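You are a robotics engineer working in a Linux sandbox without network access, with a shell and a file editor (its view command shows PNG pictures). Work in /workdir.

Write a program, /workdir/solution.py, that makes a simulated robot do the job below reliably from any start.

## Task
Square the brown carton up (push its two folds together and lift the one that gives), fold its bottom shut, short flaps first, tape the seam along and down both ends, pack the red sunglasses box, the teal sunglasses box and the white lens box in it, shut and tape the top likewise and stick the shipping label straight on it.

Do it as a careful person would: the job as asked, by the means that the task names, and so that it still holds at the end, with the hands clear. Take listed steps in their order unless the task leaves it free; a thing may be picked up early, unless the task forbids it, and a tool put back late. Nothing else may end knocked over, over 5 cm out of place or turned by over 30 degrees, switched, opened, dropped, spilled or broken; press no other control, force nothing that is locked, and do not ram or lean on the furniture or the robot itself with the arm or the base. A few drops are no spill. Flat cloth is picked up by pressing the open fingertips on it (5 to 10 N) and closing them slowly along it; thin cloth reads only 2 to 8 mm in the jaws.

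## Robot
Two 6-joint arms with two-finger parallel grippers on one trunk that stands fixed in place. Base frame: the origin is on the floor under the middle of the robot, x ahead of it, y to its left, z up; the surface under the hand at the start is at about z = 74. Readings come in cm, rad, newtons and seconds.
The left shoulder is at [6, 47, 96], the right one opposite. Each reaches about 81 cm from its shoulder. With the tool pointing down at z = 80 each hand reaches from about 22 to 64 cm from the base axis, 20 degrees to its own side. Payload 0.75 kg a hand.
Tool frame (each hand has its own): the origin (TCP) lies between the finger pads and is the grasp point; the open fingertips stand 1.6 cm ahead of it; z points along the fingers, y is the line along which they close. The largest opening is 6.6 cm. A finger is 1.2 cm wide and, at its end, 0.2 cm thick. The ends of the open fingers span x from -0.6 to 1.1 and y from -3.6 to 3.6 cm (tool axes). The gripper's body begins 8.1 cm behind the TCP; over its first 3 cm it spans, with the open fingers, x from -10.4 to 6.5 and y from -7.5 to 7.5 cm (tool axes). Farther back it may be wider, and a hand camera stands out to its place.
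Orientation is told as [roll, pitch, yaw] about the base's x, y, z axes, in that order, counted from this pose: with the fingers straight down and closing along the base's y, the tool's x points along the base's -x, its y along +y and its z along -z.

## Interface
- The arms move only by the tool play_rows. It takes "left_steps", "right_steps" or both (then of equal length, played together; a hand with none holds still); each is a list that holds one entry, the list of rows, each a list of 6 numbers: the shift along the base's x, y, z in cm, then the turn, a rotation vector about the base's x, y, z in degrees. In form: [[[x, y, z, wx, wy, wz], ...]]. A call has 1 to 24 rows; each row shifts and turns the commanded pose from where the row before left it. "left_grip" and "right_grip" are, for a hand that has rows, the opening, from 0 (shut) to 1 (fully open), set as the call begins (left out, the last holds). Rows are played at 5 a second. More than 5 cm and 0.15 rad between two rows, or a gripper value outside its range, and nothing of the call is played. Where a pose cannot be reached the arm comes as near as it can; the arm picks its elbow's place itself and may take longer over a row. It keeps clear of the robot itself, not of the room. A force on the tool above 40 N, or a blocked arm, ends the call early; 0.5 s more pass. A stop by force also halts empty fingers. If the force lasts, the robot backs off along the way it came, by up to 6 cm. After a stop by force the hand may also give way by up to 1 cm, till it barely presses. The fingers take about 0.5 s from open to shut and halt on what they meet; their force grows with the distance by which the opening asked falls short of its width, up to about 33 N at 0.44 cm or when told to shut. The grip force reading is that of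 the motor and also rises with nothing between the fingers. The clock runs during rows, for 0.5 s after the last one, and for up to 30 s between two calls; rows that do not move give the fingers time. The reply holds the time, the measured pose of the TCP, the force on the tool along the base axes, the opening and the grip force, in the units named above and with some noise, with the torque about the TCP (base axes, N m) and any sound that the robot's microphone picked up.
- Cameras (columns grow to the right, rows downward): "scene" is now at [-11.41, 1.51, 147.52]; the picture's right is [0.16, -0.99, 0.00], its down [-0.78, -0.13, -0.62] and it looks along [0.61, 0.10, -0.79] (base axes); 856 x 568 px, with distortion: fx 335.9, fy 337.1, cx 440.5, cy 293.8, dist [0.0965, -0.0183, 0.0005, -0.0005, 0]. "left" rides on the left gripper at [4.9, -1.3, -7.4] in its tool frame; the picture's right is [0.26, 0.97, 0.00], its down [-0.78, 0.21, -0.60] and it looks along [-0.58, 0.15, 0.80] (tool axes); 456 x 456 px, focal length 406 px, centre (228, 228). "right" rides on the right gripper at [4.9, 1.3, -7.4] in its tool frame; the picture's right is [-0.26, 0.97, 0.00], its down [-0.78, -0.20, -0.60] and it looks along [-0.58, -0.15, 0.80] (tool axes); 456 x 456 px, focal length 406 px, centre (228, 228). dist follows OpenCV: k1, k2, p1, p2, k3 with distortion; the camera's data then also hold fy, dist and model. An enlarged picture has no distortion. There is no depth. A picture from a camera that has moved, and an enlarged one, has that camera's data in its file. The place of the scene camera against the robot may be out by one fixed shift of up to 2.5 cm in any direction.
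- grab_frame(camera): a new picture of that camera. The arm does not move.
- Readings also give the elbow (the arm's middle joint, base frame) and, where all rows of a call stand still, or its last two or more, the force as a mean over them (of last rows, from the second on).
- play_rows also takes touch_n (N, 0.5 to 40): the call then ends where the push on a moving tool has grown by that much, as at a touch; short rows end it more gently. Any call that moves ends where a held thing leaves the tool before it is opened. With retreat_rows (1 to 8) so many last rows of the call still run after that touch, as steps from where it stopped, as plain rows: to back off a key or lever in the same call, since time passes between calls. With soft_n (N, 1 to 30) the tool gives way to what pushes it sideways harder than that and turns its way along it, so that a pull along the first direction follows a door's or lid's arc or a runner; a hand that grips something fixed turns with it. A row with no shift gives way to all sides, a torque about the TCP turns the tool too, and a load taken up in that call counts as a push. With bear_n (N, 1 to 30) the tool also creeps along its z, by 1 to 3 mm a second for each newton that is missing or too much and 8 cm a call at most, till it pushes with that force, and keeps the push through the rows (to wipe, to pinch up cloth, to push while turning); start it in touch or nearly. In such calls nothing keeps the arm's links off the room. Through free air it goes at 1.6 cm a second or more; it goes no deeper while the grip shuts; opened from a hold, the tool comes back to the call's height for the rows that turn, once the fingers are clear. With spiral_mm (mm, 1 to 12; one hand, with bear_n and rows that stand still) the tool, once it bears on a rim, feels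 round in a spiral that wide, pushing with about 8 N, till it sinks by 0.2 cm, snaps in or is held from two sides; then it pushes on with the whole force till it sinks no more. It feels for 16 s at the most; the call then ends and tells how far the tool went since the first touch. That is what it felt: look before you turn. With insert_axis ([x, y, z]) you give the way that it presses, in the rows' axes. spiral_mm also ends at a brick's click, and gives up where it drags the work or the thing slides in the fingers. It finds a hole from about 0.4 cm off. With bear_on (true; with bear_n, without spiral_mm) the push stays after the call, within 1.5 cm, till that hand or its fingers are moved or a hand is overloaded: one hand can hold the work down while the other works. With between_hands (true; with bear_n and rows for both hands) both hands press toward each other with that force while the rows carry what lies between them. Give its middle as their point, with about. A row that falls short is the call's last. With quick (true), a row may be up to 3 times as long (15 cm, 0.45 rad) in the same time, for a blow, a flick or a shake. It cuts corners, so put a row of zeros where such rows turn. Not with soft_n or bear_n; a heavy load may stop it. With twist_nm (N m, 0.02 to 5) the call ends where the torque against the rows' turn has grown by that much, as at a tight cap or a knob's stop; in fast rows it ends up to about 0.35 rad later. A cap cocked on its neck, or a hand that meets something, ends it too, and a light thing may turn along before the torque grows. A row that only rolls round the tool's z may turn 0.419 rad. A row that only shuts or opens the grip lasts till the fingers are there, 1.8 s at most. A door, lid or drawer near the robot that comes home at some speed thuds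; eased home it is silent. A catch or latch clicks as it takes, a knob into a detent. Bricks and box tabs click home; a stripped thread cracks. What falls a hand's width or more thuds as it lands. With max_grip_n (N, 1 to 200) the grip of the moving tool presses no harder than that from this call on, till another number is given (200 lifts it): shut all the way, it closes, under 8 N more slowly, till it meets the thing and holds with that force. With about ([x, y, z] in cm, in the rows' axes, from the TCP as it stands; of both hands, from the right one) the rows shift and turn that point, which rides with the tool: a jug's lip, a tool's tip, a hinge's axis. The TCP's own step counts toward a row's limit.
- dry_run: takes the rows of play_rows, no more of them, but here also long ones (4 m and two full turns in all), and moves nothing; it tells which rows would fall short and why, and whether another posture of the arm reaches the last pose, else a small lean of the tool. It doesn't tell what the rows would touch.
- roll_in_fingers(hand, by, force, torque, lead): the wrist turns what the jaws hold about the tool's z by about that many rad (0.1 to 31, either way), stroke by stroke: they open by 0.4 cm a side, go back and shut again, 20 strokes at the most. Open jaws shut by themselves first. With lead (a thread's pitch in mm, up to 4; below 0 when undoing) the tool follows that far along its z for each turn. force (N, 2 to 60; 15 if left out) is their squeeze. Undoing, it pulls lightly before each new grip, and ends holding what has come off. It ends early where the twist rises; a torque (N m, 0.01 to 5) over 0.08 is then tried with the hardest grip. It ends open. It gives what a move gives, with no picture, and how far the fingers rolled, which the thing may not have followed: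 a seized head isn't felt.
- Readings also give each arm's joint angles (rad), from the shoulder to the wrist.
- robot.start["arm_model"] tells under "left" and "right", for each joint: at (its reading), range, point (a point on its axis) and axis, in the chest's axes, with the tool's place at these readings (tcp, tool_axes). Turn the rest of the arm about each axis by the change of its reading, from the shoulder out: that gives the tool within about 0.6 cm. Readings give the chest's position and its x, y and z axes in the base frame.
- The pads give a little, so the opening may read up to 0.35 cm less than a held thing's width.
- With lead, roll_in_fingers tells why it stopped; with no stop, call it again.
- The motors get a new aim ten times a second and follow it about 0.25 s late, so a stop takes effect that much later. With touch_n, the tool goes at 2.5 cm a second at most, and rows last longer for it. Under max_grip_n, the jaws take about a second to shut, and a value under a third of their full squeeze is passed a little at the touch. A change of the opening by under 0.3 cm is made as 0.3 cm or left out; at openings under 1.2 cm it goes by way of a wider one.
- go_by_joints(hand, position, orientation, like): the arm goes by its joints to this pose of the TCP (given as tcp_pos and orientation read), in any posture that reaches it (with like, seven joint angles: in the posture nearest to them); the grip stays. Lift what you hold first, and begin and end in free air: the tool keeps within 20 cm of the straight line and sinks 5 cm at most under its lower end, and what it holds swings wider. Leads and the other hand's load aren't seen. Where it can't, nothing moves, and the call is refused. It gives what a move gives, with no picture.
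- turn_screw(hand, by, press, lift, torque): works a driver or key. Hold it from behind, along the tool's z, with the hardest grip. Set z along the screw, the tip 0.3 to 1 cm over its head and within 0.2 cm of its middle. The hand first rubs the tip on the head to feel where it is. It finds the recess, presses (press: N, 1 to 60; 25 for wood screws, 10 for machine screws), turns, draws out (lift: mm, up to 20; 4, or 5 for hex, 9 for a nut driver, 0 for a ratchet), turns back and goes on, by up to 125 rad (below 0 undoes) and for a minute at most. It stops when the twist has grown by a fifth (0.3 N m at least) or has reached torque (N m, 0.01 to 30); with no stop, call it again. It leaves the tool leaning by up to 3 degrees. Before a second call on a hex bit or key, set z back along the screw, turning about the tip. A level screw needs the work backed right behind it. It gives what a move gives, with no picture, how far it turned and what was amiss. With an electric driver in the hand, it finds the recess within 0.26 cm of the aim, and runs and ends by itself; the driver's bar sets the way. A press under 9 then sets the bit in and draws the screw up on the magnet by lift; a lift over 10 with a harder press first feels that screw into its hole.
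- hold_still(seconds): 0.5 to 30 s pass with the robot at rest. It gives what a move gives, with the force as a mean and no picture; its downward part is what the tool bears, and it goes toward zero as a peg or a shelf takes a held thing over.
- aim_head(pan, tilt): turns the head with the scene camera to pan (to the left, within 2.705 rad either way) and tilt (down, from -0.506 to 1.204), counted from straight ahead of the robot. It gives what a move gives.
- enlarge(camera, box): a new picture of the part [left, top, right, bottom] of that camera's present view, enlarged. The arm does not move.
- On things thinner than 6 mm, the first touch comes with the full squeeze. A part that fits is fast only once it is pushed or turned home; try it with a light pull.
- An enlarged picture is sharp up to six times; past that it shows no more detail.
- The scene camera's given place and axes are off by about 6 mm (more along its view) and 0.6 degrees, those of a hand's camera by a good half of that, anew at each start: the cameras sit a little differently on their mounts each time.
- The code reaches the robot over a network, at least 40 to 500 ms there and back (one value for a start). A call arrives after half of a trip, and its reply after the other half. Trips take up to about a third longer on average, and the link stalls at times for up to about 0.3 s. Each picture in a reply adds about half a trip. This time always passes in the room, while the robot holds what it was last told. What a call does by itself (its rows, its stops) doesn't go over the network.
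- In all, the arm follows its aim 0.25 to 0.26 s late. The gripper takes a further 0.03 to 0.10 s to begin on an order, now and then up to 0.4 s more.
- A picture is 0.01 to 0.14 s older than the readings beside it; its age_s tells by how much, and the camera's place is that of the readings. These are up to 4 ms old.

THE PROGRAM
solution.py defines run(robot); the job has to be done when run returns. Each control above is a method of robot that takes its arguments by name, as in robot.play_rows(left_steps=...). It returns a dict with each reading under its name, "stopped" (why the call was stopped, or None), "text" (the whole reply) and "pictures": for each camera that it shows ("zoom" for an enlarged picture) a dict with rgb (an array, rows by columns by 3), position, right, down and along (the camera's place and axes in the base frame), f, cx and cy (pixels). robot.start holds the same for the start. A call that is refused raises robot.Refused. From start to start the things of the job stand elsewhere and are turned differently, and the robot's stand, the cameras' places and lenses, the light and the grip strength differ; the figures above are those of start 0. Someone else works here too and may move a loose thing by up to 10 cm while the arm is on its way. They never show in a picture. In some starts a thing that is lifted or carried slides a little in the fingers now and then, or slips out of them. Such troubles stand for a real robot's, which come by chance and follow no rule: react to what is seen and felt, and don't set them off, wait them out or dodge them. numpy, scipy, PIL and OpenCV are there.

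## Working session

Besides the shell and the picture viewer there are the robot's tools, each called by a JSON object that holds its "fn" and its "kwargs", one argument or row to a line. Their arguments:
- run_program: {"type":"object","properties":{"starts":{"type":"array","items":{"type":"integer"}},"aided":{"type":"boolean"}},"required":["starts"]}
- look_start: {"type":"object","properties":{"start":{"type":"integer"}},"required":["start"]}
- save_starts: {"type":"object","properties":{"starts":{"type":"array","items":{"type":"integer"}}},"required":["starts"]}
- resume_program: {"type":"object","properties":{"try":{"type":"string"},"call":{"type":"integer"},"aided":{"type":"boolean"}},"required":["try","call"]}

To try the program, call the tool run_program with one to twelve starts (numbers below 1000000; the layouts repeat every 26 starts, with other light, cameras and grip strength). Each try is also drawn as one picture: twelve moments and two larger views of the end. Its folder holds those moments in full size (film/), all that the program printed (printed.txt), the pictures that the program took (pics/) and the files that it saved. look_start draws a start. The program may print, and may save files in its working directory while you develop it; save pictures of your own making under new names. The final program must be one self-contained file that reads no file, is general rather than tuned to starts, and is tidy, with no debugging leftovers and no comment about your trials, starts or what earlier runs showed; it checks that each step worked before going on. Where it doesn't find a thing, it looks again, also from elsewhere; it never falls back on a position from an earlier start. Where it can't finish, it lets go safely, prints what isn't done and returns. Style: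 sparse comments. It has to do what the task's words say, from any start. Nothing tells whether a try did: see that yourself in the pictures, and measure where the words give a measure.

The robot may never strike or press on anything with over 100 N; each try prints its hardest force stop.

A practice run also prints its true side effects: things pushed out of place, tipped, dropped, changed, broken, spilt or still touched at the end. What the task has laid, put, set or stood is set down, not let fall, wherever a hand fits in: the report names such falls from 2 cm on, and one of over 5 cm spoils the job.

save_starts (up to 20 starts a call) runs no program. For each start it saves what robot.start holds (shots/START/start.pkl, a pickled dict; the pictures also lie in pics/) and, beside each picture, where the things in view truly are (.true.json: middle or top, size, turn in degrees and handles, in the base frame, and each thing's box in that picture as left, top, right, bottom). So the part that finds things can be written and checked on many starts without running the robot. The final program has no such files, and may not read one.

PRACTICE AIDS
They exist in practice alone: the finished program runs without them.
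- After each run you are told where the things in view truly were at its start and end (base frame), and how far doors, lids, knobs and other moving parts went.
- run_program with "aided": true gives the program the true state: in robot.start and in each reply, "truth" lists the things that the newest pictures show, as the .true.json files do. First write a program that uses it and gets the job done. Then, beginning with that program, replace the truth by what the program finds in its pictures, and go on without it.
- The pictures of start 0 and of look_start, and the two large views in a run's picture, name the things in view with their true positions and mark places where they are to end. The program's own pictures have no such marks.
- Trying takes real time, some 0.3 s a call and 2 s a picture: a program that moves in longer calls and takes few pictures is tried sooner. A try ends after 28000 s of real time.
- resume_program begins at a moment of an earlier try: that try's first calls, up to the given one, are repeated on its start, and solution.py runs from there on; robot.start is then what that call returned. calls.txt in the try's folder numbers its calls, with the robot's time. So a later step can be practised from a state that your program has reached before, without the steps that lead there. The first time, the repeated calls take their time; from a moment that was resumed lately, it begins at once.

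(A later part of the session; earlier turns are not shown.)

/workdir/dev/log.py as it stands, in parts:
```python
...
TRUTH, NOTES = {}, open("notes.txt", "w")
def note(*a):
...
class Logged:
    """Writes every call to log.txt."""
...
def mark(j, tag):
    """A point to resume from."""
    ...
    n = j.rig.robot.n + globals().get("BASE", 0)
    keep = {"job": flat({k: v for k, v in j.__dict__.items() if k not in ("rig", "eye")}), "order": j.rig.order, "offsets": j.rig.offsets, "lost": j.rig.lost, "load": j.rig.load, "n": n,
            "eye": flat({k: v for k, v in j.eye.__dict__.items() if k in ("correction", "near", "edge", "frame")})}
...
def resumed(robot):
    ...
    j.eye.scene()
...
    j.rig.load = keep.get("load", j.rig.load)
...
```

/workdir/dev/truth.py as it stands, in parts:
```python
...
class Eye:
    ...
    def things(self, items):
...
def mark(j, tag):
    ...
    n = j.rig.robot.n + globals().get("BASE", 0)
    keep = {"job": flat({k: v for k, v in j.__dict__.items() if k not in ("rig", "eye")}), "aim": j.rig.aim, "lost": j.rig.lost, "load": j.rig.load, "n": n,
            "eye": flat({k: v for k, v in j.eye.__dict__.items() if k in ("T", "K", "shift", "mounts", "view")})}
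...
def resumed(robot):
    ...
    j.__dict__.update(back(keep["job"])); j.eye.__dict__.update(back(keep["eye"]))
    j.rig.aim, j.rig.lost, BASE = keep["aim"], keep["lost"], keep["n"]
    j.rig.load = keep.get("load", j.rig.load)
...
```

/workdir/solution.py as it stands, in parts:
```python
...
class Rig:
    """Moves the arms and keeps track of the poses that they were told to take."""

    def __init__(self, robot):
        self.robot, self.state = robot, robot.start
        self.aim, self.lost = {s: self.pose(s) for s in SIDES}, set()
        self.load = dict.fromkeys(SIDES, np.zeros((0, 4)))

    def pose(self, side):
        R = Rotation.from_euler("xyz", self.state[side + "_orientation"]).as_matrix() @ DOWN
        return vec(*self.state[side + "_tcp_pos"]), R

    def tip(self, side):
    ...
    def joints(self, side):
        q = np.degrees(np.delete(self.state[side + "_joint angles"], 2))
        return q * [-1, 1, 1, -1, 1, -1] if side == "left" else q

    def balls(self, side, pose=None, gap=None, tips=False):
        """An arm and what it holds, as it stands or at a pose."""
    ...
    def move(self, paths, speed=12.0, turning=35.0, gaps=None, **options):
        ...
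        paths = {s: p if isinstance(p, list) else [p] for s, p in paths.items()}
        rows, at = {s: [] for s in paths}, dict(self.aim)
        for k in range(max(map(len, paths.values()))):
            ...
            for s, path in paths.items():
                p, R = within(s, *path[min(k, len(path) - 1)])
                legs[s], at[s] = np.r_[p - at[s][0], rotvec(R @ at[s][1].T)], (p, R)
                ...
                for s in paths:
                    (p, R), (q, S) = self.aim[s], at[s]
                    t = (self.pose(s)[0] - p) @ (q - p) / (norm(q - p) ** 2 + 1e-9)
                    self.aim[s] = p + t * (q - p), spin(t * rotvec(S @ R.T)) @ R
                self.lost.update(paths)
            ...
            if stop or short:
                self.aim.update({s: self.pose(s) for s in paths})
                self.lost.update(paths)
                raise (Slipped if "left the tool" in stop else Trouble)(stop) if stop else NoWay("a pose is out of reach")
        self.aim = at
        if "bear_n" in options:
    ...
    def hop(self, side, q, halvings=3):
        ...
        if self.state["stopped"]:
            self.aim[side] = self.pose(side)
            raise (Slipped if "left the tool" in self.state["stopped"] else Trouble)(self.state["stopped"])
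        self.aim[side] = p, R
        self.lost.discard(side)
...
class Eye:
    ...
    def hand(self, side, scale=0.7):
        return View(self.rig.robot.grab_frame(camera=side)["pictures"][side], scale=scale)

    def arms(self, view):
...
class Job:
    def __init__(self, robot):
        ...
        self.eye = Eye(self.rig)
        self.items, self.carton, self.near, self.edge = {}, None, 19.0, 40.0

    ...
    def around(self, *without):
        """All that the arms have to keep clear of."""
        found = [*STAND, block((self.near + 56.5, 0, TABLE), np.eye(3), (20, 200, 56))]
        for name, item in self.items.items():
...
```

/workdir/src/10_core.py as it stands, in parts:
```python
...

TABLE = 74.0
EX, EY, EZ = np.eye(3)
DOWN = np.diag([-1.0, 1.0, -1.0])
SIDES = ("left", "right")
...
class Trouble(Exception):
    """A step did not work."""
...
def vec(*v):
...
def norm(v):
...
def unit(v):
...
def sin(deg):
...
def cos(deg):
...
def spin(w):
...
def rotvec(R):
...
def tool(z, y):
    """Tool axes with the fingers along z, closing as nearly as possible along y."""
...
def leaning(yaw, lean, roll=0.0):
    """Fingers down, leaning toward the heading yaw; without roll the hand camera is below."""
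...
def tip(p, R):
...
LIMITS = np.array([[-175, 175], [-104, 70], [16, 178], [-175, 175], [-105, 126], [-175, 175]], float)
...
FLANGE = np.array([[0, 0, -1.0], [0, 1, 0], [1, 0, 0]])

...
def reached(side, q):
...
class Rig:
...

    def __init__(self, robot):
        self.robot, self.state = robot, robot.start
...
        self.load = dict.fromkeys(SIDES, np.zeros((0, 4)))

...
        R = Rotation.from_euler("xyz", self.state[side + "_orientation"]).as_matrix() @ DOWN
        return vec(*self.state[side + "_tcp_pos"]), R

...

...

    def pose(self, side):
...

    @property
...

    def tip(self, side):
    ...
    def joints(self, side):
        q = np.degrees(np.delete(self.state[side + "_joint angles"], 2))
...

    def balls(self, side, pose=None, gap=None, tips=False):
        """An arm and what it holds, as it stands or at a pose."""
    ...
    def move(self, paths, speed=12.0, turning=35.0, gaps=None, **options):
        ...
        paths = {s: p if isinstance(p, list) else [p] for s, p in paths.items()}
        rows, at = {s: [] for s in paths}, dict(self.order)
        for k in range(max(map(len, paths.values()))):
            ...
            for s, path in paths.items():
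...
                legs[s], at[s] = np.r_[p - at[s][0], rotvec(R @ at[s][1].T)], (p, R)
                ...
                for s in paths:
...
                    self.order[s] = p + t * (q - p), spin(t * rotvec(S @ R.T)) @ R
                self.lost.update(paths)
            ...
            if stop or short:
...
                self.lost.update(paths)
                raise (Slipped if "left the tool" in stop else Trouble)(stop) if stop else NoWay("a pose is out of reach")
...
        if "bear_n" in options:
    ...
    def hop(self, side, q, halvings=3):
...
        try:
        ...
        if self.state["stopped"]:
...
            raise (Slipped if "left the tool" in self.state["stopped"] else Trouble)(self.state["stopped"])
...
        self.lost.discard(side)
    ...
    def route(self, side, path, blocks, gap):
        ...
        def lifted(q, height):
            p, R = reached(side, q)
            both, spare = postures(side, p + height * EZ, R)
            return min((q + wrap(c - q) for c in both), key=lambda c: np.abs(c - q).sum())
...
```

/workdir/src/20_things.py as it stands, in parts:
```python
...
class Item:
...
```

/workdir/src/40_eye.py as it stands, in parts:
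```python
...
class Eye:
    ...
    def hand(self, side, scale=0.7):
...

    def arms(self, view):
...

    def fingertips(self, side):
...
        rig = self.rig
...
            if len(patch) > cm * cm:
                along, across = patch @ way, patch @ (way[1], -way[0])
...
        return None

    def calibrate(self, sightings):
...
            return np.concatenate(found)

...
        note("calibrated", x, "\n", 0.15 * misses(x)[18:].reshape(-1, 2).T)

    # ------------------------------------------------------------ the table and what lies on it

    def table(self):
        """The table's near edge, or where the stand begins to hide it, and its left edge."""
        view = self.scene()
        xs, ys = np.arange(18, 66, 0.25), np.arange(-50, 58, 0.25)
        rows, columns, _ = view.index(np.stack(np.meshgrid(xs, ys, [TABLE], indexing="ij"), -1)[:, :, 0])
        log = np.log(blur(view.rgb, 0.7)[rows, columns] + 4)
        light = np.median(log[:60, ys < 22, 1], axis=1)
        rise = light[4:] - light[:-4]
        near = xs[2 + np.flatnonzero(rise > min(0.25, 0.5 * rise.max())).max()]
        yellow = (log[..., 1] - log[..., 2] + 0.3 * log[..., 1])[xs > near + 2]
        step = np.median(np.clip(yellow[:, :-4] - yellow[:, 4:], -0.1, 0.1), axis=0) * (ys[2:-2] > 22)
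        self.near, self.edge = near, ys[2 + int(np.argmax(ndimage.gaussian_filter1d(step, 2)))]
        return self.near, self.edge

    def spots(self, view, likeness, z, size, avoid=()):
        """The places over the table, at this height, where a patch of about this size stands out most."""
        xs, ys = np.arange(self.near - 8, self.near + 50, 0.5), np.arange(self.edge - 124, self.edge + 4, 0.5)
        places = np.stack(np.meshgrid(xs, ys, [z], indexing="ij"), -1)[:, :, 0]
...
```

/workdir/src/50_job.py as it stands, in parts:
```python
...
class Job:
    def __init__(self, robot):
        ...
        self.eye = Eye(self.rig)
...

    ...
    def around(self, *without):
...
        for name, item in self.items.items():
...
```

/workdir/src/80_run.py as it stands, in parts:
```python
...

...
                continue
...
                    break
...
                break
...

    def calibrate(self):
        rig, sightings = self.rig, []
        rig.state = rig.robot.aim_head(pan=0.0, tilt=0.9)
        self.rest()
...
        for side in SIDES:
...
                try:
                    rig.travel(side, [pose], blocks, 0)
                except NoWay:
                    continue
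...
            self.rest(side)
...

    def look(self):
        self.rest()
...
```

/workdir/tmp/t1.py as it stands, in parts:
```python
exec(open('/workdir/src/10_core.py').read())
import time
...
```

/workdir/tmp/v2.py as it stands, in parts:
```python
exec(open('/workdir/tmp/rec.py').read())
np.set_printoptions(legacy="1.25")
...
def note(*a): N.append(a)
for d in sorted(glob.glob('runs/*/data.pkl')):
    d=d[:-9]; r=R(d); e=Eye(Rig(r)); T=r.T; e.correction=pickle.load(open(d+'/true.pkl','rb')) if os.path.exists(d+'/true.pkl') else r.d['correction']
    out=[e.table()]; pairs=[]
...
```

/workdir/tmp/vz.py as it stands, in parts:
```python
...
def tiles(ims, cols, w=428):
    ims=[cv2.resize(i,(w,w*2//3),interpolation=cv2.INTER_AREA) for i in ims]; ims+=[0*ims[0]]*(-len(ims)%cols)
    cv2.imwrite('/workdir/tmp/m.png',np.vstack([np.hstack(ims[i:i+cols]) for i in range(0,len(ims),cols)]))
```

```bash
cd /workdir
python3 - <<'EOF'
import re
f='src/10_core.py'; s=open(f).read()
def rep(a,b,n=1):
    global s
    assert s.count(a)>=1,a
    s=s.replace(a,b) if n==0 else s.replace(a,b,n)
rep('''    """Moves the arms and keeps track of the poses that they were told to take."""
''','''    """Moves the arms. Readings and orders are in the motors' terms; all else is corrected for the joints' offsets."""
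''')
rep('''        self.aim, self.lost = {s: self.pose(s) for s in SIDES}, set()
        self.load = dict.fromkeys(SIDES, np.zeros((0, 4)))

    def pose(self, side):
        R = Rotation.from_euler("xyz", self.state[side + "_orientation"]).as_matrix() @ DOWN
        return vec(*self.state[side + "_tcp_pos"]), R
''','''        self.order, self.lost = {s: self.reading(s) for s in SIDES}, set()
        self.offsets = dict.fromkeys(SIDES, np.zeros(6))
        self.load = dict.fromkeys(SIDES, np.zeros((0, 4)))

    def reading(self, side):
        R = Rotation.from_euler("xyz", self.state[side + "_orientation"]).as_matrix() @ DOWN
        return vec(*self.state[side + "_tcp_pos"]), R

    def angles(self, side, pose):
        return postures(side, *pose)[0][int(self.joints(side)[4] < 0)]

    def corrected(self, side, pose, way=1):
        return reached(side, self.angles(side, pose) + way * self.offsets[side])

    def pose(self, side):
        return self.corrected(side, self.reading(side))

    @property
    def aim(self):
        return {s: self.corrected(s, self.order[s]) for s in SIDES}
''')
rep('''        return q * [-1, 1, 1, -1, 1, -1] if side == "left" else q

    def balls''','''        return q * SENSE[side] + self.offsets[side]

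    def balls''')
rep('''FLANGE = ''','''SENSE = {"left": vec(-1, 1, 1, -1, 1, -1), "right": np.ones(6)}
FLANGE = ''')
rep('dict(self.aim)','dict(self.order)')
rep('p, R = within(s, *path[min(k, len(path) - 1)])','p, R = self.corrected(s, within(s, *path[min(k, len(path) - 1)]), -1)')
rep('''                    (p, R), (q, S) = self.aim[s], at[s]
                    t = (self.pose(s)[0] - p) @ (q - p) / (norm(q - p) ** 2 + 1e-9)
                    self.aim[s] = p''','''                    (p, R), (q, S) = self.order[s], at[s]
                    t = (self.reading(s)[0] - p) @ (q - p) / (norm(q - p) ** 2 + 1e-9)
                    self.order[s] = p''')
rep('self.aim.update({s: self.pose(s) for s in paths})','self.order.update({s: self.reading(s) for s in paths})',0)
rep('self.aim = at','self.order = at')
rep('''        p, R = reached(side, q)
        like = np.radians(np.insert(q * [-1, 1, 1, -1, 1, -1] if side == "left" else q, 2, 0))''','''        p, R = reached(side, q - self.offsets[side])
        like = np.radians(np.insert((q - self.offsets[side]) * SENSE[side], 2, 0))''')
rep('self.aim[side] = self.pose(side)','self.order[side] = self.reading(side)')
rep('self.aim[side] = p, R','self.order[side] = p, R')
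open(f,'w').write(s)

f='src/40_eye.py'; s=open(f).read()
a=s.index('    def fingertips'); b=s.index('    # ------------------------------------------------------------ the table')
s=s[:a]+'''    def fingertips(self, side):
        """The joints' readings, the foremost corner of the shut fingertips, its pixel and the view; None if it doesn't stand out."""
        rig = self.rig
        p, R = rig.tip(side), rig.pose(side)[1]
        view = self.zoom(p - R[:, 2], 7)
        cm, at = view.pixels_per_cm(p), view.project(p)
        way = unit(at - view.project(p - R[:, 2]))
        corner = vec(0.55 * np.sign((view.project(p + R[:, 0]) - at) @ way), 0, 1.6)
        for patch in blobs(opened(view.colour("black") > 0.5, 3), 4 * cm * cm):
            patch = patch[(np.abs((patch - at) @ (way[1], -way[0])) < 3.5 * cm) & ((patch - at) @ way > -5 * cm)]
            if len(patch) > cm * cm:
                along, across = patch @ way, patch @ (way[1], -way[0])
                end = patch[along > along.max() - 0.15 * cm].mean(0) + 0.14 * cm * way
                widths = [np.ptp(across[along > along.max() - d * cm]) / cm for d in (0.5, 1.5)]
                if widths[0] < 1.2 and 0.9 < widths[1] < 2.6 and norm(end - at) < 4.5 * cm:
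                    return side, rig.angles(side, rig.reading(side)), corner, end, view
        return None

    def calibrate(self, sightings):
        """Finds the joints' offsets and the scene camera's true place from sightings made before any correction."""
        def misses(x):
            found = [x / np.r_[[1.5] * 3, [0.4] * 3, [1.3] * 12]]
            for side, q, corner, pixel, view in sightings:
                p, R = reached(side, q + (x[6:12] if side == "left" else x[12:]))
                seen = view.project((p + R @ corner - view.origin - x[:3]) @ spin(x[3:6]) + view.origin)
                found.append((seen - pixel) / view.pixels_per_cm(p) / 0.15)
            return np.concatenate(found)

        x = least_squares(misses, np.zeros(18), loss="soft_l1", f_scale=1.5).x
        self.correction, self.rig.offsets = x[:6], dict(zip(SIDES, (x[6:12], x[12:])))
        note("calibrated", x, "\\n", 0.15 * misses(x)[18:].reshape(-1, 2).T)

'''+s[b:]
rep('''        return View(self.rig.robot.grab_frame(camera=side)["pictures"][side], scale=scale)
''','''        picture = self.rig.robot.grab_frame(camera=side)["pictures"][side]
        (p, R), (q, S) = self.rig.reading(side), self.rig.pose(side)
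        at = vec(*picture["position"])
        return View(picture, np.r_[q + S @ R.T @ (at - p) - at, rotvec(S @ R.T)], scale)
''')
open(f,'w').write(s)

f='src/80_run.py'; s=open(f).read()
a=s.index('    def calibrate'); b=s.index('    def look')
s=s[:a]+'''    def showings(self, side, view):
        """Varied poses in which the shut fingertips stand out against the table, in an order that is quick to go through."""
        dice, found = np.random.default_rng(0), []
        blocks = self.around() + [block((50, 0, TABLE), np.eye(3), (70, 200, 19))]
        dark = ndimage.maximum_filter(blur(view.colour("black"), 1), int(7 * view.pixels_per_cm(vec(40, 0, TABLE))))
        for _ in range(4000):
            p = dice.uniform((24, -50, 86), (50, 25, 102))
            ray, z = unit(p - view.origin), leaning(dice.uniform(-180, 180), dice.uniform(10, 90))[:, 2]
            behind = view.on_plane(view.project(p), TABLE)
            if abs(z @ ray) > cos(45) or view.at(dark, p) > 0.7 or behind[0] > self.back or behind[1] > self.edge - 4:
                continue
            for pose in (tip(p, tool(z, k * np.cross(z, ray))) for k in (1, -1)):
                balls, q = arm_balls(side, *pose)[6:], postures(side, *pose)[0][0]
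                d = balls[:, :3] - p
                hiding = (d @ ray < 0) & (np.linalg.norm(np.cross(d, ray), axis=1) < balls[:, 3] + 2.5)
                if not hiding.any() and margin(side, [pose], q)[0] > 20 and merit(side, [pose], blocks, floor=1.5) > 1.5:
                    found.append((q[3], pose))
                    break
            if len(found) == 14:
                break
        return [pose for _, pose in sorted(found, key=lambda f: f[0])], blocks

    def calibrate(self):
        rig, sightings = self.rig, []
        rig.state = rig.robot.aim_head(pan=0.0, tilt=0.9)
        self.rest()
        self.near, self.back, self.edge = self.eye.table()
        view = self.eye.scene()
        for side in SIDES:
            poses, blocks = self.showings(side, view)
            for pose in poses:
                try:
                    rig.travel(side, [pose], blocks, 0)
                except NoWay:
                    continue
                sightings += filter(None, [self.eye.fingertips(side)])
            self.rest(side)
        if min(sum(s[0] == side for s in sightings) for side in SIDES) < 5:
            raise Trouble("the fingertips aren't to be seen")
        self.eye.calibrate(sightings)
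        self.near, self.back, self.edge = self.eye.table()
        return True

'''+s[b:]
open(f,'w').write(s)

f='src/50_job.py'; s=open(f).read()
s=re.sub(r'SHOWN = .*\n','',s)
rep('self.items, self.carton, self.near, self.edge = {}, None, 19.0, 40.0','self.items, self.carton, self.near, self.back, self.edge = {}, None, 19.0, 66.0, 40.0')
rep('''        """All that the arms have to keep clear of."""
        found = [*STAND, block((self.near + 56.5, 0, TABLE), np.eye(3), (20, 200, 56))]''','''        """All that the arms have to keep clear of: the stand, the leaflet, the wall with its shelf, and the things."""
        found = [*STAND] + [block((self.back + x + 20, 0, z), np.eye(3), (40, 300, h)) for x, z, h in ((-2, TABLE, 56), (5, 120, 80), (-13, 150, 34))]''')
open(f,'w').write(s)
f='dev/log.py'; s=open(f).read()
rep('"aim": j.rig.aim,','"order": j.rig.order, "offsets": j.rig.offsets,')
rep('j.rig.aim, j.rig.lost, BASE = keep["aim"], keep["lost"], keep["n"]','j.rig.order, j.rig.offsets, j.rig.lost, BASE = keep["order"], keep["offsets"], keep["lost"], keep["n"]')
open(f,'w').write(s)
EOF
grep -n "aim\[[a-z\"]*\] *=[^=]" src/[1-8]*.py
cat > tmp/v3.py <<'EOF'
exec(open('/workdir/tmp/rec.py').read())
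ims=[]
for d in sorted(glob.glob('runs/*/data.pkl')):
    d=d[:-9]; r=R(d); c=pickle.load(open(d+'/true.pkl','rb')) if os.path.exists(d+'/true.pkl') else vec(-0.53,-1.78,1.05,-0.42,0.02,0.79)
    v=View(r.d['frame'],c); xs,ys=np.arange(110,10,-0.25),np.arange(60,-100,-0.25)
    P=np.stack(np.meshgrid(xs,ys,[TABLE],indexing='ij'),-1)[:,:,0]; a,b,_=v.index(P); im=v.rgb[a,b][...,::-1].astype(np.uint8).copy()
    for x in range(20,110,10): cv2.putText(im,'-%d'%x,(0,int((110-x)*4)+4),0,0.4,(0,255,0))
    ims.append(im); print(d,[ (k,t.get('centre')) for k,t in r.T.items() if 'leaf' in k])
cv2.imwrite('tmp/m.png',np.hstack(ims[:3]))
EOF
python3 tmp/v3.py
```

```text
runs/077_start0 [('carton leaflet', [81.0, -18.1, 87.3])]
runs/077_start3 [('carton leaflet', [76.3, -23.7, 87.3])]
runs/077_start6 [('carton leaflet', [75.2, -10.9, 87.3])]
runs/078_start3 [('carton leaflet', [76.3, -23.7, 87.3])]
```

View /workdir/tmp/m.png

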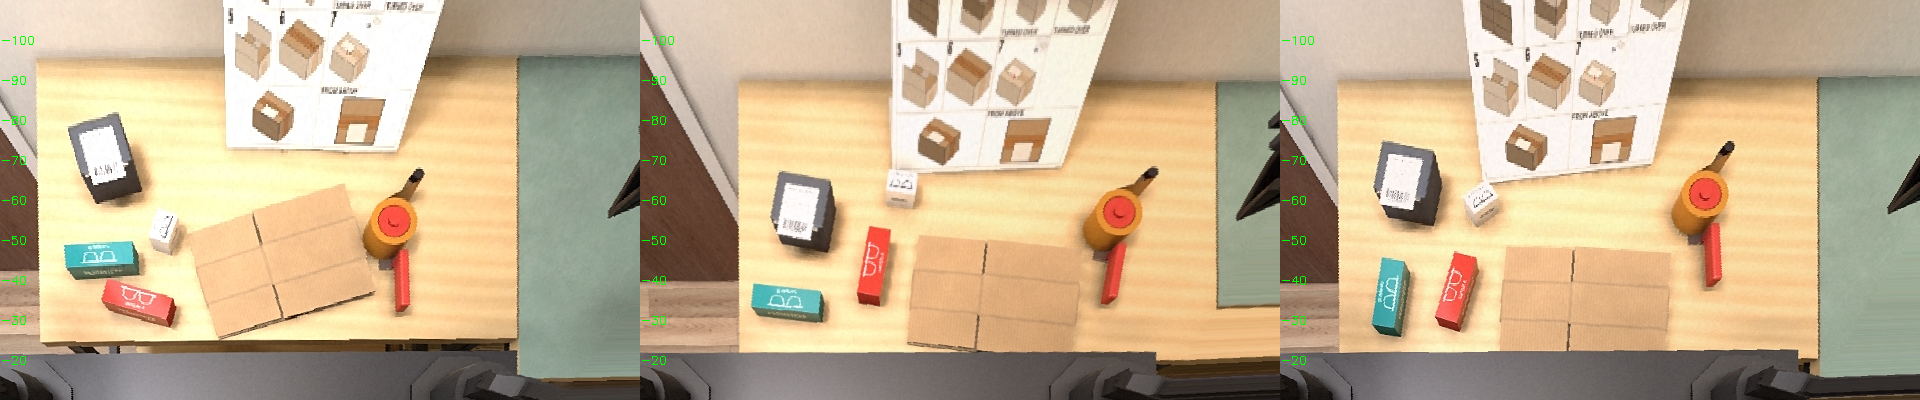

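```bash
cd /workdir; python3 - <<'EOF'
import re
def rep(a,b,n=1):
    global s
    assert s.count(a)>=1,a
    s=s.replace(a,b) if n==0 else s.replace(a,b,n)
f='src/40_eye.py'; s=open(f).read()
a=s.index('    def table'); b=s.index('    def spots')
s=s[:a]+'''    def table(self):
        """The table's near and left edge; the stand may hide the near one, so that is reckoned from the far one."""
        view = self.scene()
        xs, ys = np.arange(32, 106, 0.25), np.arange(-92, 58, 0.25)
        rows, columns, _ = view.index(np.stack(np.meshgrid(xs, ys, [TABLE], indexing="ij"), -1)[:, :, 0])
        log = np.log(blur(view.rgb, 0.7)[rows, columns] + 4)
        yellow = log[..., 1] - log[..., 2]

        def end(lines, places, least):
            step = np.median(np.clip(lines[:, :-4] - lines[:, 4:], -0.1, 0.1), axis=0) * (places[2:-2] > least)
            return places[2 + int(np.argmax(ndimage.gaussian_filter1d(step, 2)))]

        self.edge = end((yellow + 0.3 * log[..., 1])[xs < 84], ys, 22)
        self.near = end(yellow.T[(ys > self.edge - 26) & (ys < self.edge - 2)], xs, 80) - TABLE_DEPTH
        return self.near, self.edge

'''+s[b:]
open(f,'w').write(s)
f='src/10_core.py'; s=open(f).read()
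rep('TABLE = 74.0','TABLE, TABLE_DEPTH = 74.0, 70.0'); open(f,'w').write(s)
f='src/50_job.py'; s=open(f).read()
rep('self.near, self.back, self.edge = {}, None, 19.0, 66.0, 40.0','self.near, self.edge = {}, None, 17.0, 40.0')
rep('block((self.back + x + 20, 0, z), np.eye(3), (40, 300, h)) for x, z, h in ((-2, TABLE, 56), (5, 120, 80), (-13, 150, 34))','block((self.near + x + 20, 0, z), np.eye(3), (40, 300, h)) for x, z, h in ((45.5, TABLE, 56), (54, 120, 80), (39, 150, 34))')
open(f,'w').write(s)
f='src/80_run.py'; s=open(f).read()
rep('self.near, self.back, self.edge','self.near, self.edge',0); rep('behind[0] > self.back','behind[0] > self.near + 46')
open(f,'w').write(s)
EOF
cat > tmp/v4.py <<'EOF'
exec(open('/workdir/tmp/vz.py').read())
class R:
    def __init__(s,st): s.start=st
    def grab_frame(s,camera): return s.start
for i in range(13):
    st=pickle.load(open('shots/%d/start.pkl'%i,'rb')); e=Eye(Rig(R(st))); T=json.load(open('shots/%d/pics/000_scene.true.json'%i))['things']
    print(i,e.table(),[t['centre'] for t in T if 'leaf' in t['name']])
EOF
python3 tmp/v4.py
cat > dev/d1.py <<'EOF'


def run(robot):
    import pickle
    j = Job(Logged(robot)); r = j.rig.robot
    keep = j.eye.calibrate
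    def cal(s):
        pickle.dump([(a, b, c, e, v.origin, v.axes, v.f, v.centre) for a, b, c, e, v in s], open("sight.pkl", "wb")); print(len(s), "sightings"); keep(s)
    j.eye.calibrate = cal
    j.calibrate()
    mark(j, "calibrated")
    j.eye.scene()
    tiles = [r.enlarge(camera="scene", box=[x, y, x + 285, y + 190])["pictures"]["zoom"] for x in (60, 310, 560) for y in (110, 270)]
    pickle.dump(dict(frame=j.eye.frame, tiles=tiles, truth=TRUTH, state={k: v for k, v in j.rig.state.items() if k != "pictures"}, correction=j.eye.correction), open("data.pkl", "wb"))
    print(j.eye.correction, j.rig.offsets, j.near, j.edge)
EOF
./b.sh dev/log.py dev/d1.py
```

```text
0 (np.float64(25.25), np.float64(51.5)) []
1 (np.float64(22.0), np.float64(38.5)) []
2 (np.float64(16.75), np.float64(34.5)) [[79.6, -33.8, 87.3]]
3 (np.float64(14.0), np.float64(36.5)) [[76.3, -23.7, 87.3]]
4 (np.float64(21.25), np.float64(28.25)) [[75.2, -19.5, 87.3]]
5 (np.float64(29.0), np.float64(46.0)) []
6 (np.float64(20.0), np.float64(43.75)) [[75.2, -10.9, 87.3]]
7 (np.float64(22.0), np.float64(44.5)) []
8 (np.float64(22.75), np.float64(29.0)) [[77.4, -37.8, 87.3]]
9 (np.float64(14.0), np.float64(39.0)) []
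10 (np.float64(26.5), np.float64(35.25)) []
11 (np.float64(25.25), np.float64(36.0)) []
12 (np.float64(21.0), np.float64(29.5)) []
```

{"fn": "run_program", "kwargs": {
  "starts": [3,6,4],
  "aided": true
}}

```text
start 3: the program ran to its end; ended at 146 s after 81 calls; force stops 0; side effects: none; picture: runs/079_start3/film.png
truly, at the start (base frame, cm): brown carton middle [36.1, -19.7, 74.2], turned -96.0 degrees; red sunglasses box middle [41.6, 1.4, 76.1], turned -11.0 degrees; brown carton inside top [31.7, -19.2, 82.8], turned -96.0 degrees; teal sunglasses box middle [32.8, 22.2, 76.1], turned 84.0 degrees; white lens box middle [60.5, -5.2, 76.0], turned 81.0 degrees; shipping label middle [50.1, 18.3, 81.5], turned -101.0 degrees; brown carton left wall middle [36.5, -16.2, 74.9], turned to 2.0 degrees (shut 90.0, open 0.0); brown carton left top flap middle [45.4, -17.2, 74.9], turned to 0.0 degrees (shut 90.0, open 0.0); brown carton left bottom flap middle [27.6, -15.2, 74.9], turned to 0.0 degrees (shut 90.0, open 0.0); brown carton front top flap middle [45.4, -20.7, 74.2], turned to 0.0 degrees (shut 90.0, open 0.0); brown carton front bottom flap middle [26.8, -18.6, 74.2], turned to 0.0 degrees (shut 90.0, open 0.0); brown carton back wall middle [34.2, -36.6, 75.2], turned to 178.0 degrees (shut 90.0, open 0.0); brown carton back top flap middle [43.6, -37.6, 75.2], turned to 0.0 degrees (shut 90.0, open 0.0); brown carton back bottom flap middle [24.9, -35.5, 75.2], turned to 0.0 degrees (shut 90.0, open 0.0); label feeder middle [52.7, 17.8, 77.7], turned -101.0 degrees; carton leaflet middle [76.3, -23.7, 87.3], turned -88.0 degrees
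truly, at the end (base frame, cm): brown carton middle [36.1, -19.7, 74.2], turned -96.0 degrees; red sunglasses box middle [41.6, 1.4, 76.1], turned -11.0 degrees; brown carton inside top [31.7, -19.2, 82.8], turned -96.0 degrees; teal sunglasses box middle [32.8, 22.2, 76.1], turned 84.0 degrees; white lens box middle [60.5, -5.2, 76.0], turned 81.0 degrees; shipping label middle [50.1, 18.3, 81.5], turned -101.0 degrees; brown carton right wall middle [33.8, -40.1, 74.5], turned to 2.0 degrees (shut 90.0, open 0.0); brown carton back bottom flap middle [24.9, -35.5, 75.2], turned to 0.0 degrees (shut 90.0, open 0.0); brown carton back wall middle [34.2, -36.6, 75.2], turned to 178.0 degrees (shut 90.0, open 0.0); red tape gun middle [48.1, -55.9, 76.9], turned -10.0 degrees; brown carton back top flap middle [43.6, -37.6, 75.2], turned to 0.0 degrees (shut 90.0, open 0.0)
truly, parts that move: brown carton left wall turns from 90 (shut) to 0 (open) degrees: 2 at the start, 2 to 2 on the way, 2 at the end; brown carton left top flap turns from 90 (shut) to 0 (open) degrees: 0 at the start, 0 to 0 on the way, 0 at the end; brown carton left bottom flap turns from 90 (shut) to 0 (open) degrees: 0 at the start, 0 to 0 on the way, 0 at the end; brown carton front top flap turns from 90 (shut) to 0 (open) degrees: 0 at the start, 0 to 0 on the way, 0 at the end; brown carton front bottom flap turns from 90 (shut) to 0 (open) degrees: 0 at the start, 0 to 0 on the way, 0 at the end; brown carton back wall turns from 90 (shut) to 0 (open) degrees: 178 at the start, 178 to 178 on the way, 178 at the end; brown carton back top flap turns from 90 (shut) to 0 (open) degrees: 0 at the start, 0 to 0 on the way, 0 at the end; brown carton back bottom flap turns from 90 (shut) to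 0 (open) degrees: 0 at the start, 0 to 0 on the way, 0 at the end
26 sightings
MARK calibrated 74
[-0.3  -1.01  0.74 -0.48 -0.02 -0.18] {'left': array([-1.29,  0.45, -0.47,  1.89, -2.32, -0.01]), 'right': array([-0.92, -0.28,  0.26,  0.99,  1.26, -0.08])} 20.25 35.0

start 6: the program ran to its end; ended at 151 s after 82 calls; force stops 0; side effects: none; picture: runs/079_start6/film.png
truly, at the start (base frame, cm): red sunglasses box middle [35.3, 15.3, 76.1], turned -17.0 degrees; brown carton inside top [29.2, -7.0, 82.8], turned -94.0 degrees; teal sunglasses box middle [34.1, 31.2, 76.1], turned 171.0 degrees; white lens box middle [56.8, 9.3, 76.0], turned 125.0 degrees; shipping label middle [56.7, 26.7, 81.5], turned -102.0 degrees; brown carton left wall middle [33.9, -3.8, 74.9], turned to 2.0 degrees (shut 90.0, open 0.0); brown carton left top flap middle [42.9, -4.4, 74.9], turned to 0.0 degrees (shut 90.0, open 0.0); brown carton front top flap middle [43.0, -8.0, 74.2], turned to 0.0 degrees (shut 90.0, open 0.0); brown carton left bottom flap middle [25.0, -3.2, 74.9], turned to 0.0 degrees (shut 90.0, open 0.0); brown carton front bottom flap middle [24.3, -6.7, 74.2], turned to 0.0 degrees (shut 90.0, open 0.0); brown carton back wall middle [32.5, -24.3, 75.2], turned to 178.0 degrees (shut 90.0, open 0.0); brown carton back top flap middle [41.9, -24.9, 75.2], turned to 0.0 degrees (shut 90.0, open 0.0); brown carton back bottom flap middle [23.2, -23.6, 75.2], turned to 0.0 degrees (shut 90.0, open 0.0); label feeder middle [59.2, 26.2, 77.7], turned -102.0 degrees; carton leaflet middle [75.2, -10.9, 87.3], turned -84.0 degrees
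truly, at the end (base frame, cm): red sunglasses box middle [35.3, 15.3, 76.1], turned -17.0 degrees; brown carton inside top [29.2, -7.0, 82.8], turned -94.0 degrees; teal sunglasses box middle [34.1, 31.2, 76.1], turned 171.0 degrees; white lens box middle [56.8, 9.3, 76.0], turned 125.0 degrees; shipping label middle [56.7, 26.7, 81.5], turned -102.0 degrees; brown carton right wall middle [32.3, -27.8, 74.5], turned to 2.0 degrees (shut 90.0, open 0.0); red tape gun middle [52.0, -44.0, 76.9], turned 2.0 degrees; brown carton back wall middle [32.5, -24.3, 75.2], turned to 178.0 degrees (shut 90.0, open 0.0); brown carton right top flap middle [41.2, -28.4, 74.5], turned to -0.0 degrees (shut 90.0, open 0.0); brown carton back bottom flap middle [23.2, -23.6, 75.2], turned to 0.0 degrees (shut 90.0, open 0.0)
truly, parts that move: brown carton left wall turns from 90 (shut) to 0 (open) degrees: 2 at the start, 2 to 2 on the way, 2 at the end; brown carton left top flap turns from 90 (shut) to 0 (open) degrees: 0 at the start, 0 to 0 on the way, 0 at the end; brown carton front top flap turns from 90 (shut) to 0 (open) degrees: 0 at the start, 0 to 0 on the way, 0 at the end; brown carton left bottom flap turns from 90 (shut) to 0 (open) degrees: 0 at the start, 0 to 0 on the way, 0 at the end; brown carton front bottom flap turns from 90 (shut) to 0 (open) degrees: 0 at the start, 0 to 0 on the way, 0 at the end; brown carton back wall turns from 90 (shut) to 0 (open) degrees: 178 at the start, 178 to 178 on the way, 178 at the end; brown carton back top flap turns from 90 (shut) to 0 (open) degrees: 0 at the start, 0 to 0 on the way, 0 at the end; brown carton back bottom flap turns from 90 (shut) to 0 (open) degrees: 0 at the start, 0 to 0 on the way, 0 at the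 end
28 sightings
MARK calibrated 75
[-1.38  1.23  0.86 -0.09 -0.06  0.09] {'left': array([-0.85, -0.06, -0.44,  2.36,  0.58,  0.2 ]), 'right': array([ 0.04, -0.39,  0.19,  0.15, -0.13, -0.01])} 20.25 45.5

start 4: the program ran to its end; ended at 135 s after 78 calls; force stops 0; side effects: none; picture: runs/079_start4/film.png
truly, at the start (base frame, cm): red sunglasses box middle [37.1, 0.4, 76.1], turned -27.0 degrees; brown carton inside top [36.0, -23.1, 82.8], turned -90.0 degrees; teal sunglasses box middle [41.9, 16.7, 76.1], turned -28.0 degrees; white lens box middle [53.2, -1.4, 76.0], turned 95.0 degrees; shipping label middle [57.3, 12.8, 81.5], turned -73.0 degrees; brown carton front top flap middle [49.9, -23.2, 74.2], turned to 0.0 degrees (shut 90.0, open 0.0); brown carton left wall middle [40.5, -19.7, 74.9], turned to 2.0 degrees (shut 90.0, open 0.0); brown carton left top flap middle [49.5, -19.7, 74.9], turned to 0.0 degrees (shut 90.0, open 0.0); brown carton back wall middle [40.4, -40.2, 75.2], turned to 178.0 degrees (shut 90.0, open 0.0); brown carton back top flap middle [49.8, -40.2, 75.2], turned to 0.0 degrees (shut 90.0, open 0.0); brown carton front bottom flap middle [31.1, -23.1, 74.2], turned to 0.0 degrees (shut 90.0, open 0.0); brown carton left bottom flap middle [31.5, -19.6, 74.9], turned to 0.0 degrees (shut 90.0, open 0.0); brown carton back bottom flap middle [31.0, -40.1, 75.2], turned to 0.0 degrees (shut 90.0, open 0.0); carton leaflet middle [75.2, -19.5, 87.3], turned -91.0 degrees; label feeder middle [59.8, 13.5, 77.7], turned -73.0 degrees; red tape gun middle [48.3, -63.4, 76.9], turned 20.0 degrees
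truly, at the end (base frame, cm): brown carton middle [40.5, -23.2, 74.2], turned -90.0 degrees; red sunglasses box middle [37.1, 0.4, 76.1], turned -27.0 degrees; brown carton inside top [36.0, -23.1, 82.8], turned -90.0 degrees; teal sunglasses box middle [41.9, 16.7, 76.1], turned -28.0 degrees; white lens box middle [53.2, -1.4, 76.0], turned 95.0 degrees; shipping label middle [57.3, 12.8, 81.5], turned -73.0 degrees; brown carton right bottom flap middle [31.4, -43.6, 74.5], turned to -0.0 degrees (shut 90.0, open 0.0); brown carton back bottom flap middle [31.0, -40.1, 75.2], turned to 0.0 degrees (shut 90.0, open 0.0); brown carton back wall middle [40.4, -40.2, 75.2], turned to 178.0 degrees (shut 90.0, open 0.0); red tape gun middle [48.3, -63.4, 76.9], turned 20.0 degrees; brown carton back top flap middle [49.8, -40.2, 75.2], turned to 0.0 degrees (shut 90.0, open 0.0); brown carton front bottom flap middle [31.1, -23.1, 74.2], turned to 0.0 degrees (shut 90.0, open 0.0)
truly, parts that move: brown carton front top flap turns from 90 (shut) to 0 (open) degrees: 0 at the start, 0 to 0 on the way, 0 at the end; brown carton left wall turns from 90 (shut) to 0 (open) degrees: 2 at the start, 2 to 2 on the way, 2 at the end; brown carton left top flap turns from 90 (shut) to 0 (open) degrees: 0 at the start, 0 to 0 on the way, 0 at the end; brown carton back wall turns from 90 (shut) to 0 (open) degrees: 178 at the start, 178 to 178 on the way, 178 at the end; brown carton back top flap turns from 90 (shut) to 0 (open) degrees: 0 at the start, 0 to 0 on the way, 0 at the end; brown carton front bottom flap turns from 90 (shut) to 0 (open) degrees: 0 at the start, 0 to 0 on the way, 0 at the end; brown carton left bottom flap turns from 90 (shut) to 0 (open) degrees: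 0 at the start, 0 to 0 on the way, 0 at the end; brown carton back bottom flap turns from 90 (shut) to 0 (open) degrees: 0 at the start, 0 to 0 on the way, 0 at the end
27 sightings
MARK calibrated 71
[-0.26  1.57 -0.43  0.29  0.12  0.98] {'left': array([-0.77, -0.34, -0.33,  3.23,  1.91,  0.09]), 'right': array([ 0.06, -0.81, -0.06,  1.61,  0.71,  0.25])} 20.75 31.0
```

```bash
cd /workdir; cat runs/079*/notes.txt | cut -c1-220; sed -i "s#glob.glob('runs/\*/data.pkl')#glob.glob('runs/079*/data.pkl')+glob.glob('runs/077_start0/data.pkl')#" tmp/v2.py; python3 - <<'EOF'
s=open('/workdir/tmp/rec.py').read()
print('order' in s)
EOF
python3 tmp/v2.py n 2>&1 | cut -c1-700
```

```text
   calibrated [-0.3  -1.01  0.74 -0.48 -0.02 -0.18 -1.29  0.45 -0.47  1.89 -2.32 -0.01 -0.92 -0.28  0.26  0.99  1.26 -0.08] 
 [[-0.02  0.08 -0.02 -0.    0.06  0.08 -0.04  0.06 -0.13  0.03 -0.04 -0.03 -0.1   0.03  0.03 -0.    0.06 -0.13 -0.01 -0.01 -0.27  0.09  0.06  0.03  0.05  0.05]
 [-0.06 -0.   -0.02 -0.    0.07 -0.01 -0.    0.23 -0.35  0.16 -0.05 -0.03  0.14 -0.28 -0.07 -0.02  0.04  0.01  0.01  0.    0.03 -0.01  0.06 -0.01 -0.02  0.05]]
   calibrated [-0.26  1.57 -0.43  0.29  0.12  0.98 -0.77 -0.34 -0.33  3.23  1.91  0.09  0.06 -0.81 -0.06  1.61  0.71  0.25] 
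 [[-0.02 -0.16  0.09  0.03 -0.14 -0.05  0.12  0.    0.04 -0.03  0.11  0.    0.01 -0.    0.03 -0.06  0.   -0.03  6.02 -0.   -0.07 -0.35  0.07  0.    0.   -0.01 -0.01]
 [ 0.02  0.04  0.01 -0.01 -0.1  -0.05 -0.02  0.04  0.1  -0.34  0.06  0.06 -0.    0.06 -0.09  0.02  0.08 -0.05  0.25 -0.03 -0.11 -0.03 -0.03  0.03 -0.04  0.02  0.04]]
   calibrated [-1.38  1.23  0.86 -0.09 -0.06  0.09 -0.85 -0.06 -0.44  2.36  0.58  0.2   0.04 -0.39  0.19  0.15 -0.13 -0.01] 
 [[-0.03 -0.1   0.11 -0.02 -0.04 -0.08  0.1   0.21 -0.03  0.08 -0.05 -0.02  0.06 -0.13  0.05 -0.09  0.02 -0.01  0.03 -0.09 -0.02  0.04 -0.25  0.06  0.03  0.06 -0.01  0.08]
 [-0.01 -0.08  0.04  0.01  0.01 -0.04  0.09 -0.03  0.02  0.15 -0.01 -0.27  0.08 -0.02 -0.01  0.17 -0.25 -0.02  0.01  0.05 -0.01 -0.01  0.05 -0.03  0.08 -0.04 -0.02 -0.  ]]
False
077_start0 (25.5, 50.75) [0.4 0.1 0.7 2. ] [-0.2 -0.   1.5] ('ship', False, True) [ 0.  -0.3  1.2] [-0.1 -0.   0. ] [0.1 0.  0. ]
[('carton', 235, 0.5), ('wide', [(243, 0.51)]), ('gun', array([ 37.48, -38.76,   2.46]), array([ 49.48, -35.5 ,  79.8 ]), 3.483855368174922), ('box', 'red', [(67, 0.82), (44, 0.43)]), ('box', 'teal', [(75, 0.94), (58, 0.73)]), ('box', 'white', [(33, 0.76), (19, 0.5), (8, 0.28), (10, 0.32)])]
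079_start3 (20.25, 35.0) [ 0.4 -0.  -0.5  2. ] [-1.3  0.   0.6] ('ship', False, True) [ 0.3 -0.3 -0.3] [ 0.4 -0.2 -1.7] [-0.  -0.5  0.1]
[('carton', 197, 0.51), ('wide', [(282, 0.55)]), ('gun', array([ 38.56, -56.03, -10.68]), array([ 50.72, -55.52,  79.8 ]), -9.358245264711359), ('box', 'red', [(76, 0.9), (41, 0.39)]), ('box', 'teal', [(75, 0.95), (44, 0.59)]), ('box', 'white', [(32, 0.78), (24, 0.68), (7, 0.3), (3, 0.24)])]
079_start4 (20.75, 31.0) [ 0.5 -0.3 -0.5  2. ] [ 0.  -0.1  3.4] ('ship', False, True) [0.1 0.4 0.4] [0.1 0.5 0.9] [ 0.2  0.3 -0.7]
[('carton', 244, 0.48), ('wide', [(233, 0.45)]), ('gun', array([ 41.27, -68.19,  20.64]), array([ 51.39, -61.08,  79.8 ]), 23.376035667432767), ('box', 'red', [(74, 0.91), (48, 0.44)]), ('box', 'teal', [(78, 0.88), (43, 0.41)]), ('box', 'white', [(34, 0.82), (30, 0.81), (15, 0.48), (11, 0.36)])]
079_start6 (20.25, 45.5) the carton isn't to be seen [-0.6  0.1  2.1] ('ship', False, True) [ 0.1  0.1 -0.6] [ 0.  0. -0.] [0.1 0.  0.3]
[('carton', 208, 0.4), ('wide', [(211, 0.4)]), ('gun', array([ 43.23, -45.97,   3.3 ]), array([ 55.13, -42.6 ,  79.8 ]), 4.050548072308267), ('box', 'red', [(76, 0.91), (40, 0.39)]), ('box', 'teal', [(81, 0.95), (50, 0.62)]), ('box', 'white', [(29, 0.67), (18, 0.49), (10, 0.33), (7, 0.27)])]
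```

```bash
cd /workdir; cat > tmp/v5.py <<'EOF'
exec(open('/workdir/tmp/rec.py').read())
ims=[[],[],[]]
for d in sorted(glob.glob('runs/079*/data.pkl'))+['runs/077_start0/data.pkl']:
    d=d[:-9]; r=R(d); e=Eye(Rig(r)); e.correction=pickle.load(open(d+'/true.pkl','rb')) if os.path.exists(d+'/true.pkl') else r.d['correction']; e.table(); T=r.T
    g=T['red tape gun']; G=Item(g['centre'],g['yaw'],GUN); v=e.zoom(G.centre,13,1.0); im=v.rgb[...,::-1].astype(np.uint8).copy()
    for c in cv2.findContours((v.colour('red')>0.5).astype(np.uint8),0,1)[0]: cv2.polylines(im,[c],True,(255,0,0))
    for rr in (3.7,5.3): cv2.polylines(im,[np.rint(v.project(np.array([G.at(3.8+rr*cos(t),1+rr*sin(t),2.9) for t in range(0,360,10)]))).astype(np.int32)],True,(0,255,0))
    draw(v,lambda q:box_panels(q,GUN_HANDLE,TABLE+1.3),np.r_[G.at(-9.2,-1.7,0)[:2],G.yaw],im)
    ims[0].append(im)
    L=vec(*T['shipping label']['centre']); v=e.zoom(L,11); ims[1].append(v.rgb[...,::-1].astype(np.uint8))
    ims[2].append((255*np.dstack([v.colour('black'),v.colour('white'),v.colour('white')])).astype(np.uint8))
    v=e.scene(); print(L,e.spots(v,v.colour('white'),LABEL_HEIGHT,8))
tiles(sum(ims,[]),4)
EOF
python3 tmp/v5.py
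```

```text
[50.1 18.3 81.5] [array([50.75, 18.  , 81.5 ]), array([ 69.75, -23.5 ,  81.5 ]), array([60.75, -6.5 , 81.5 ]), array([69.75, -6.5 , 81.5 ]), array([ 69.75, -41.5 ,  81.5 ])]
[57.3 12.8 81.5] [array([57.75, 13.5 , 81.5 ]), array([ 70.25, -18.5 ,  81.5 ]), array([ 70.25, -36.5 ,  81.5 ]), array([70.25, -1.  , 81.5 ]), array([70.25, 34.5 , 81.5 ])]
[56.7 26.7 81.5] [array([57.25, 27.  , 81.5 ]), array([ 69.75, -11.  ,  81.5 ]), array([69.75,  6.  , 81.5 ]), array([ 69.75, -28.5 ,  81.5 ])]
[62.6 30.6 81.5] [array([63.  , 30.75, 81.5 ]), array([ 71.  , -16.75,  81.5 ]), array([75.  ,  0.25, 81.5 ]), array([69.5 , -0.25, 81.5 ]), array([ 75.  , -35.25,  81.5 ])]
```

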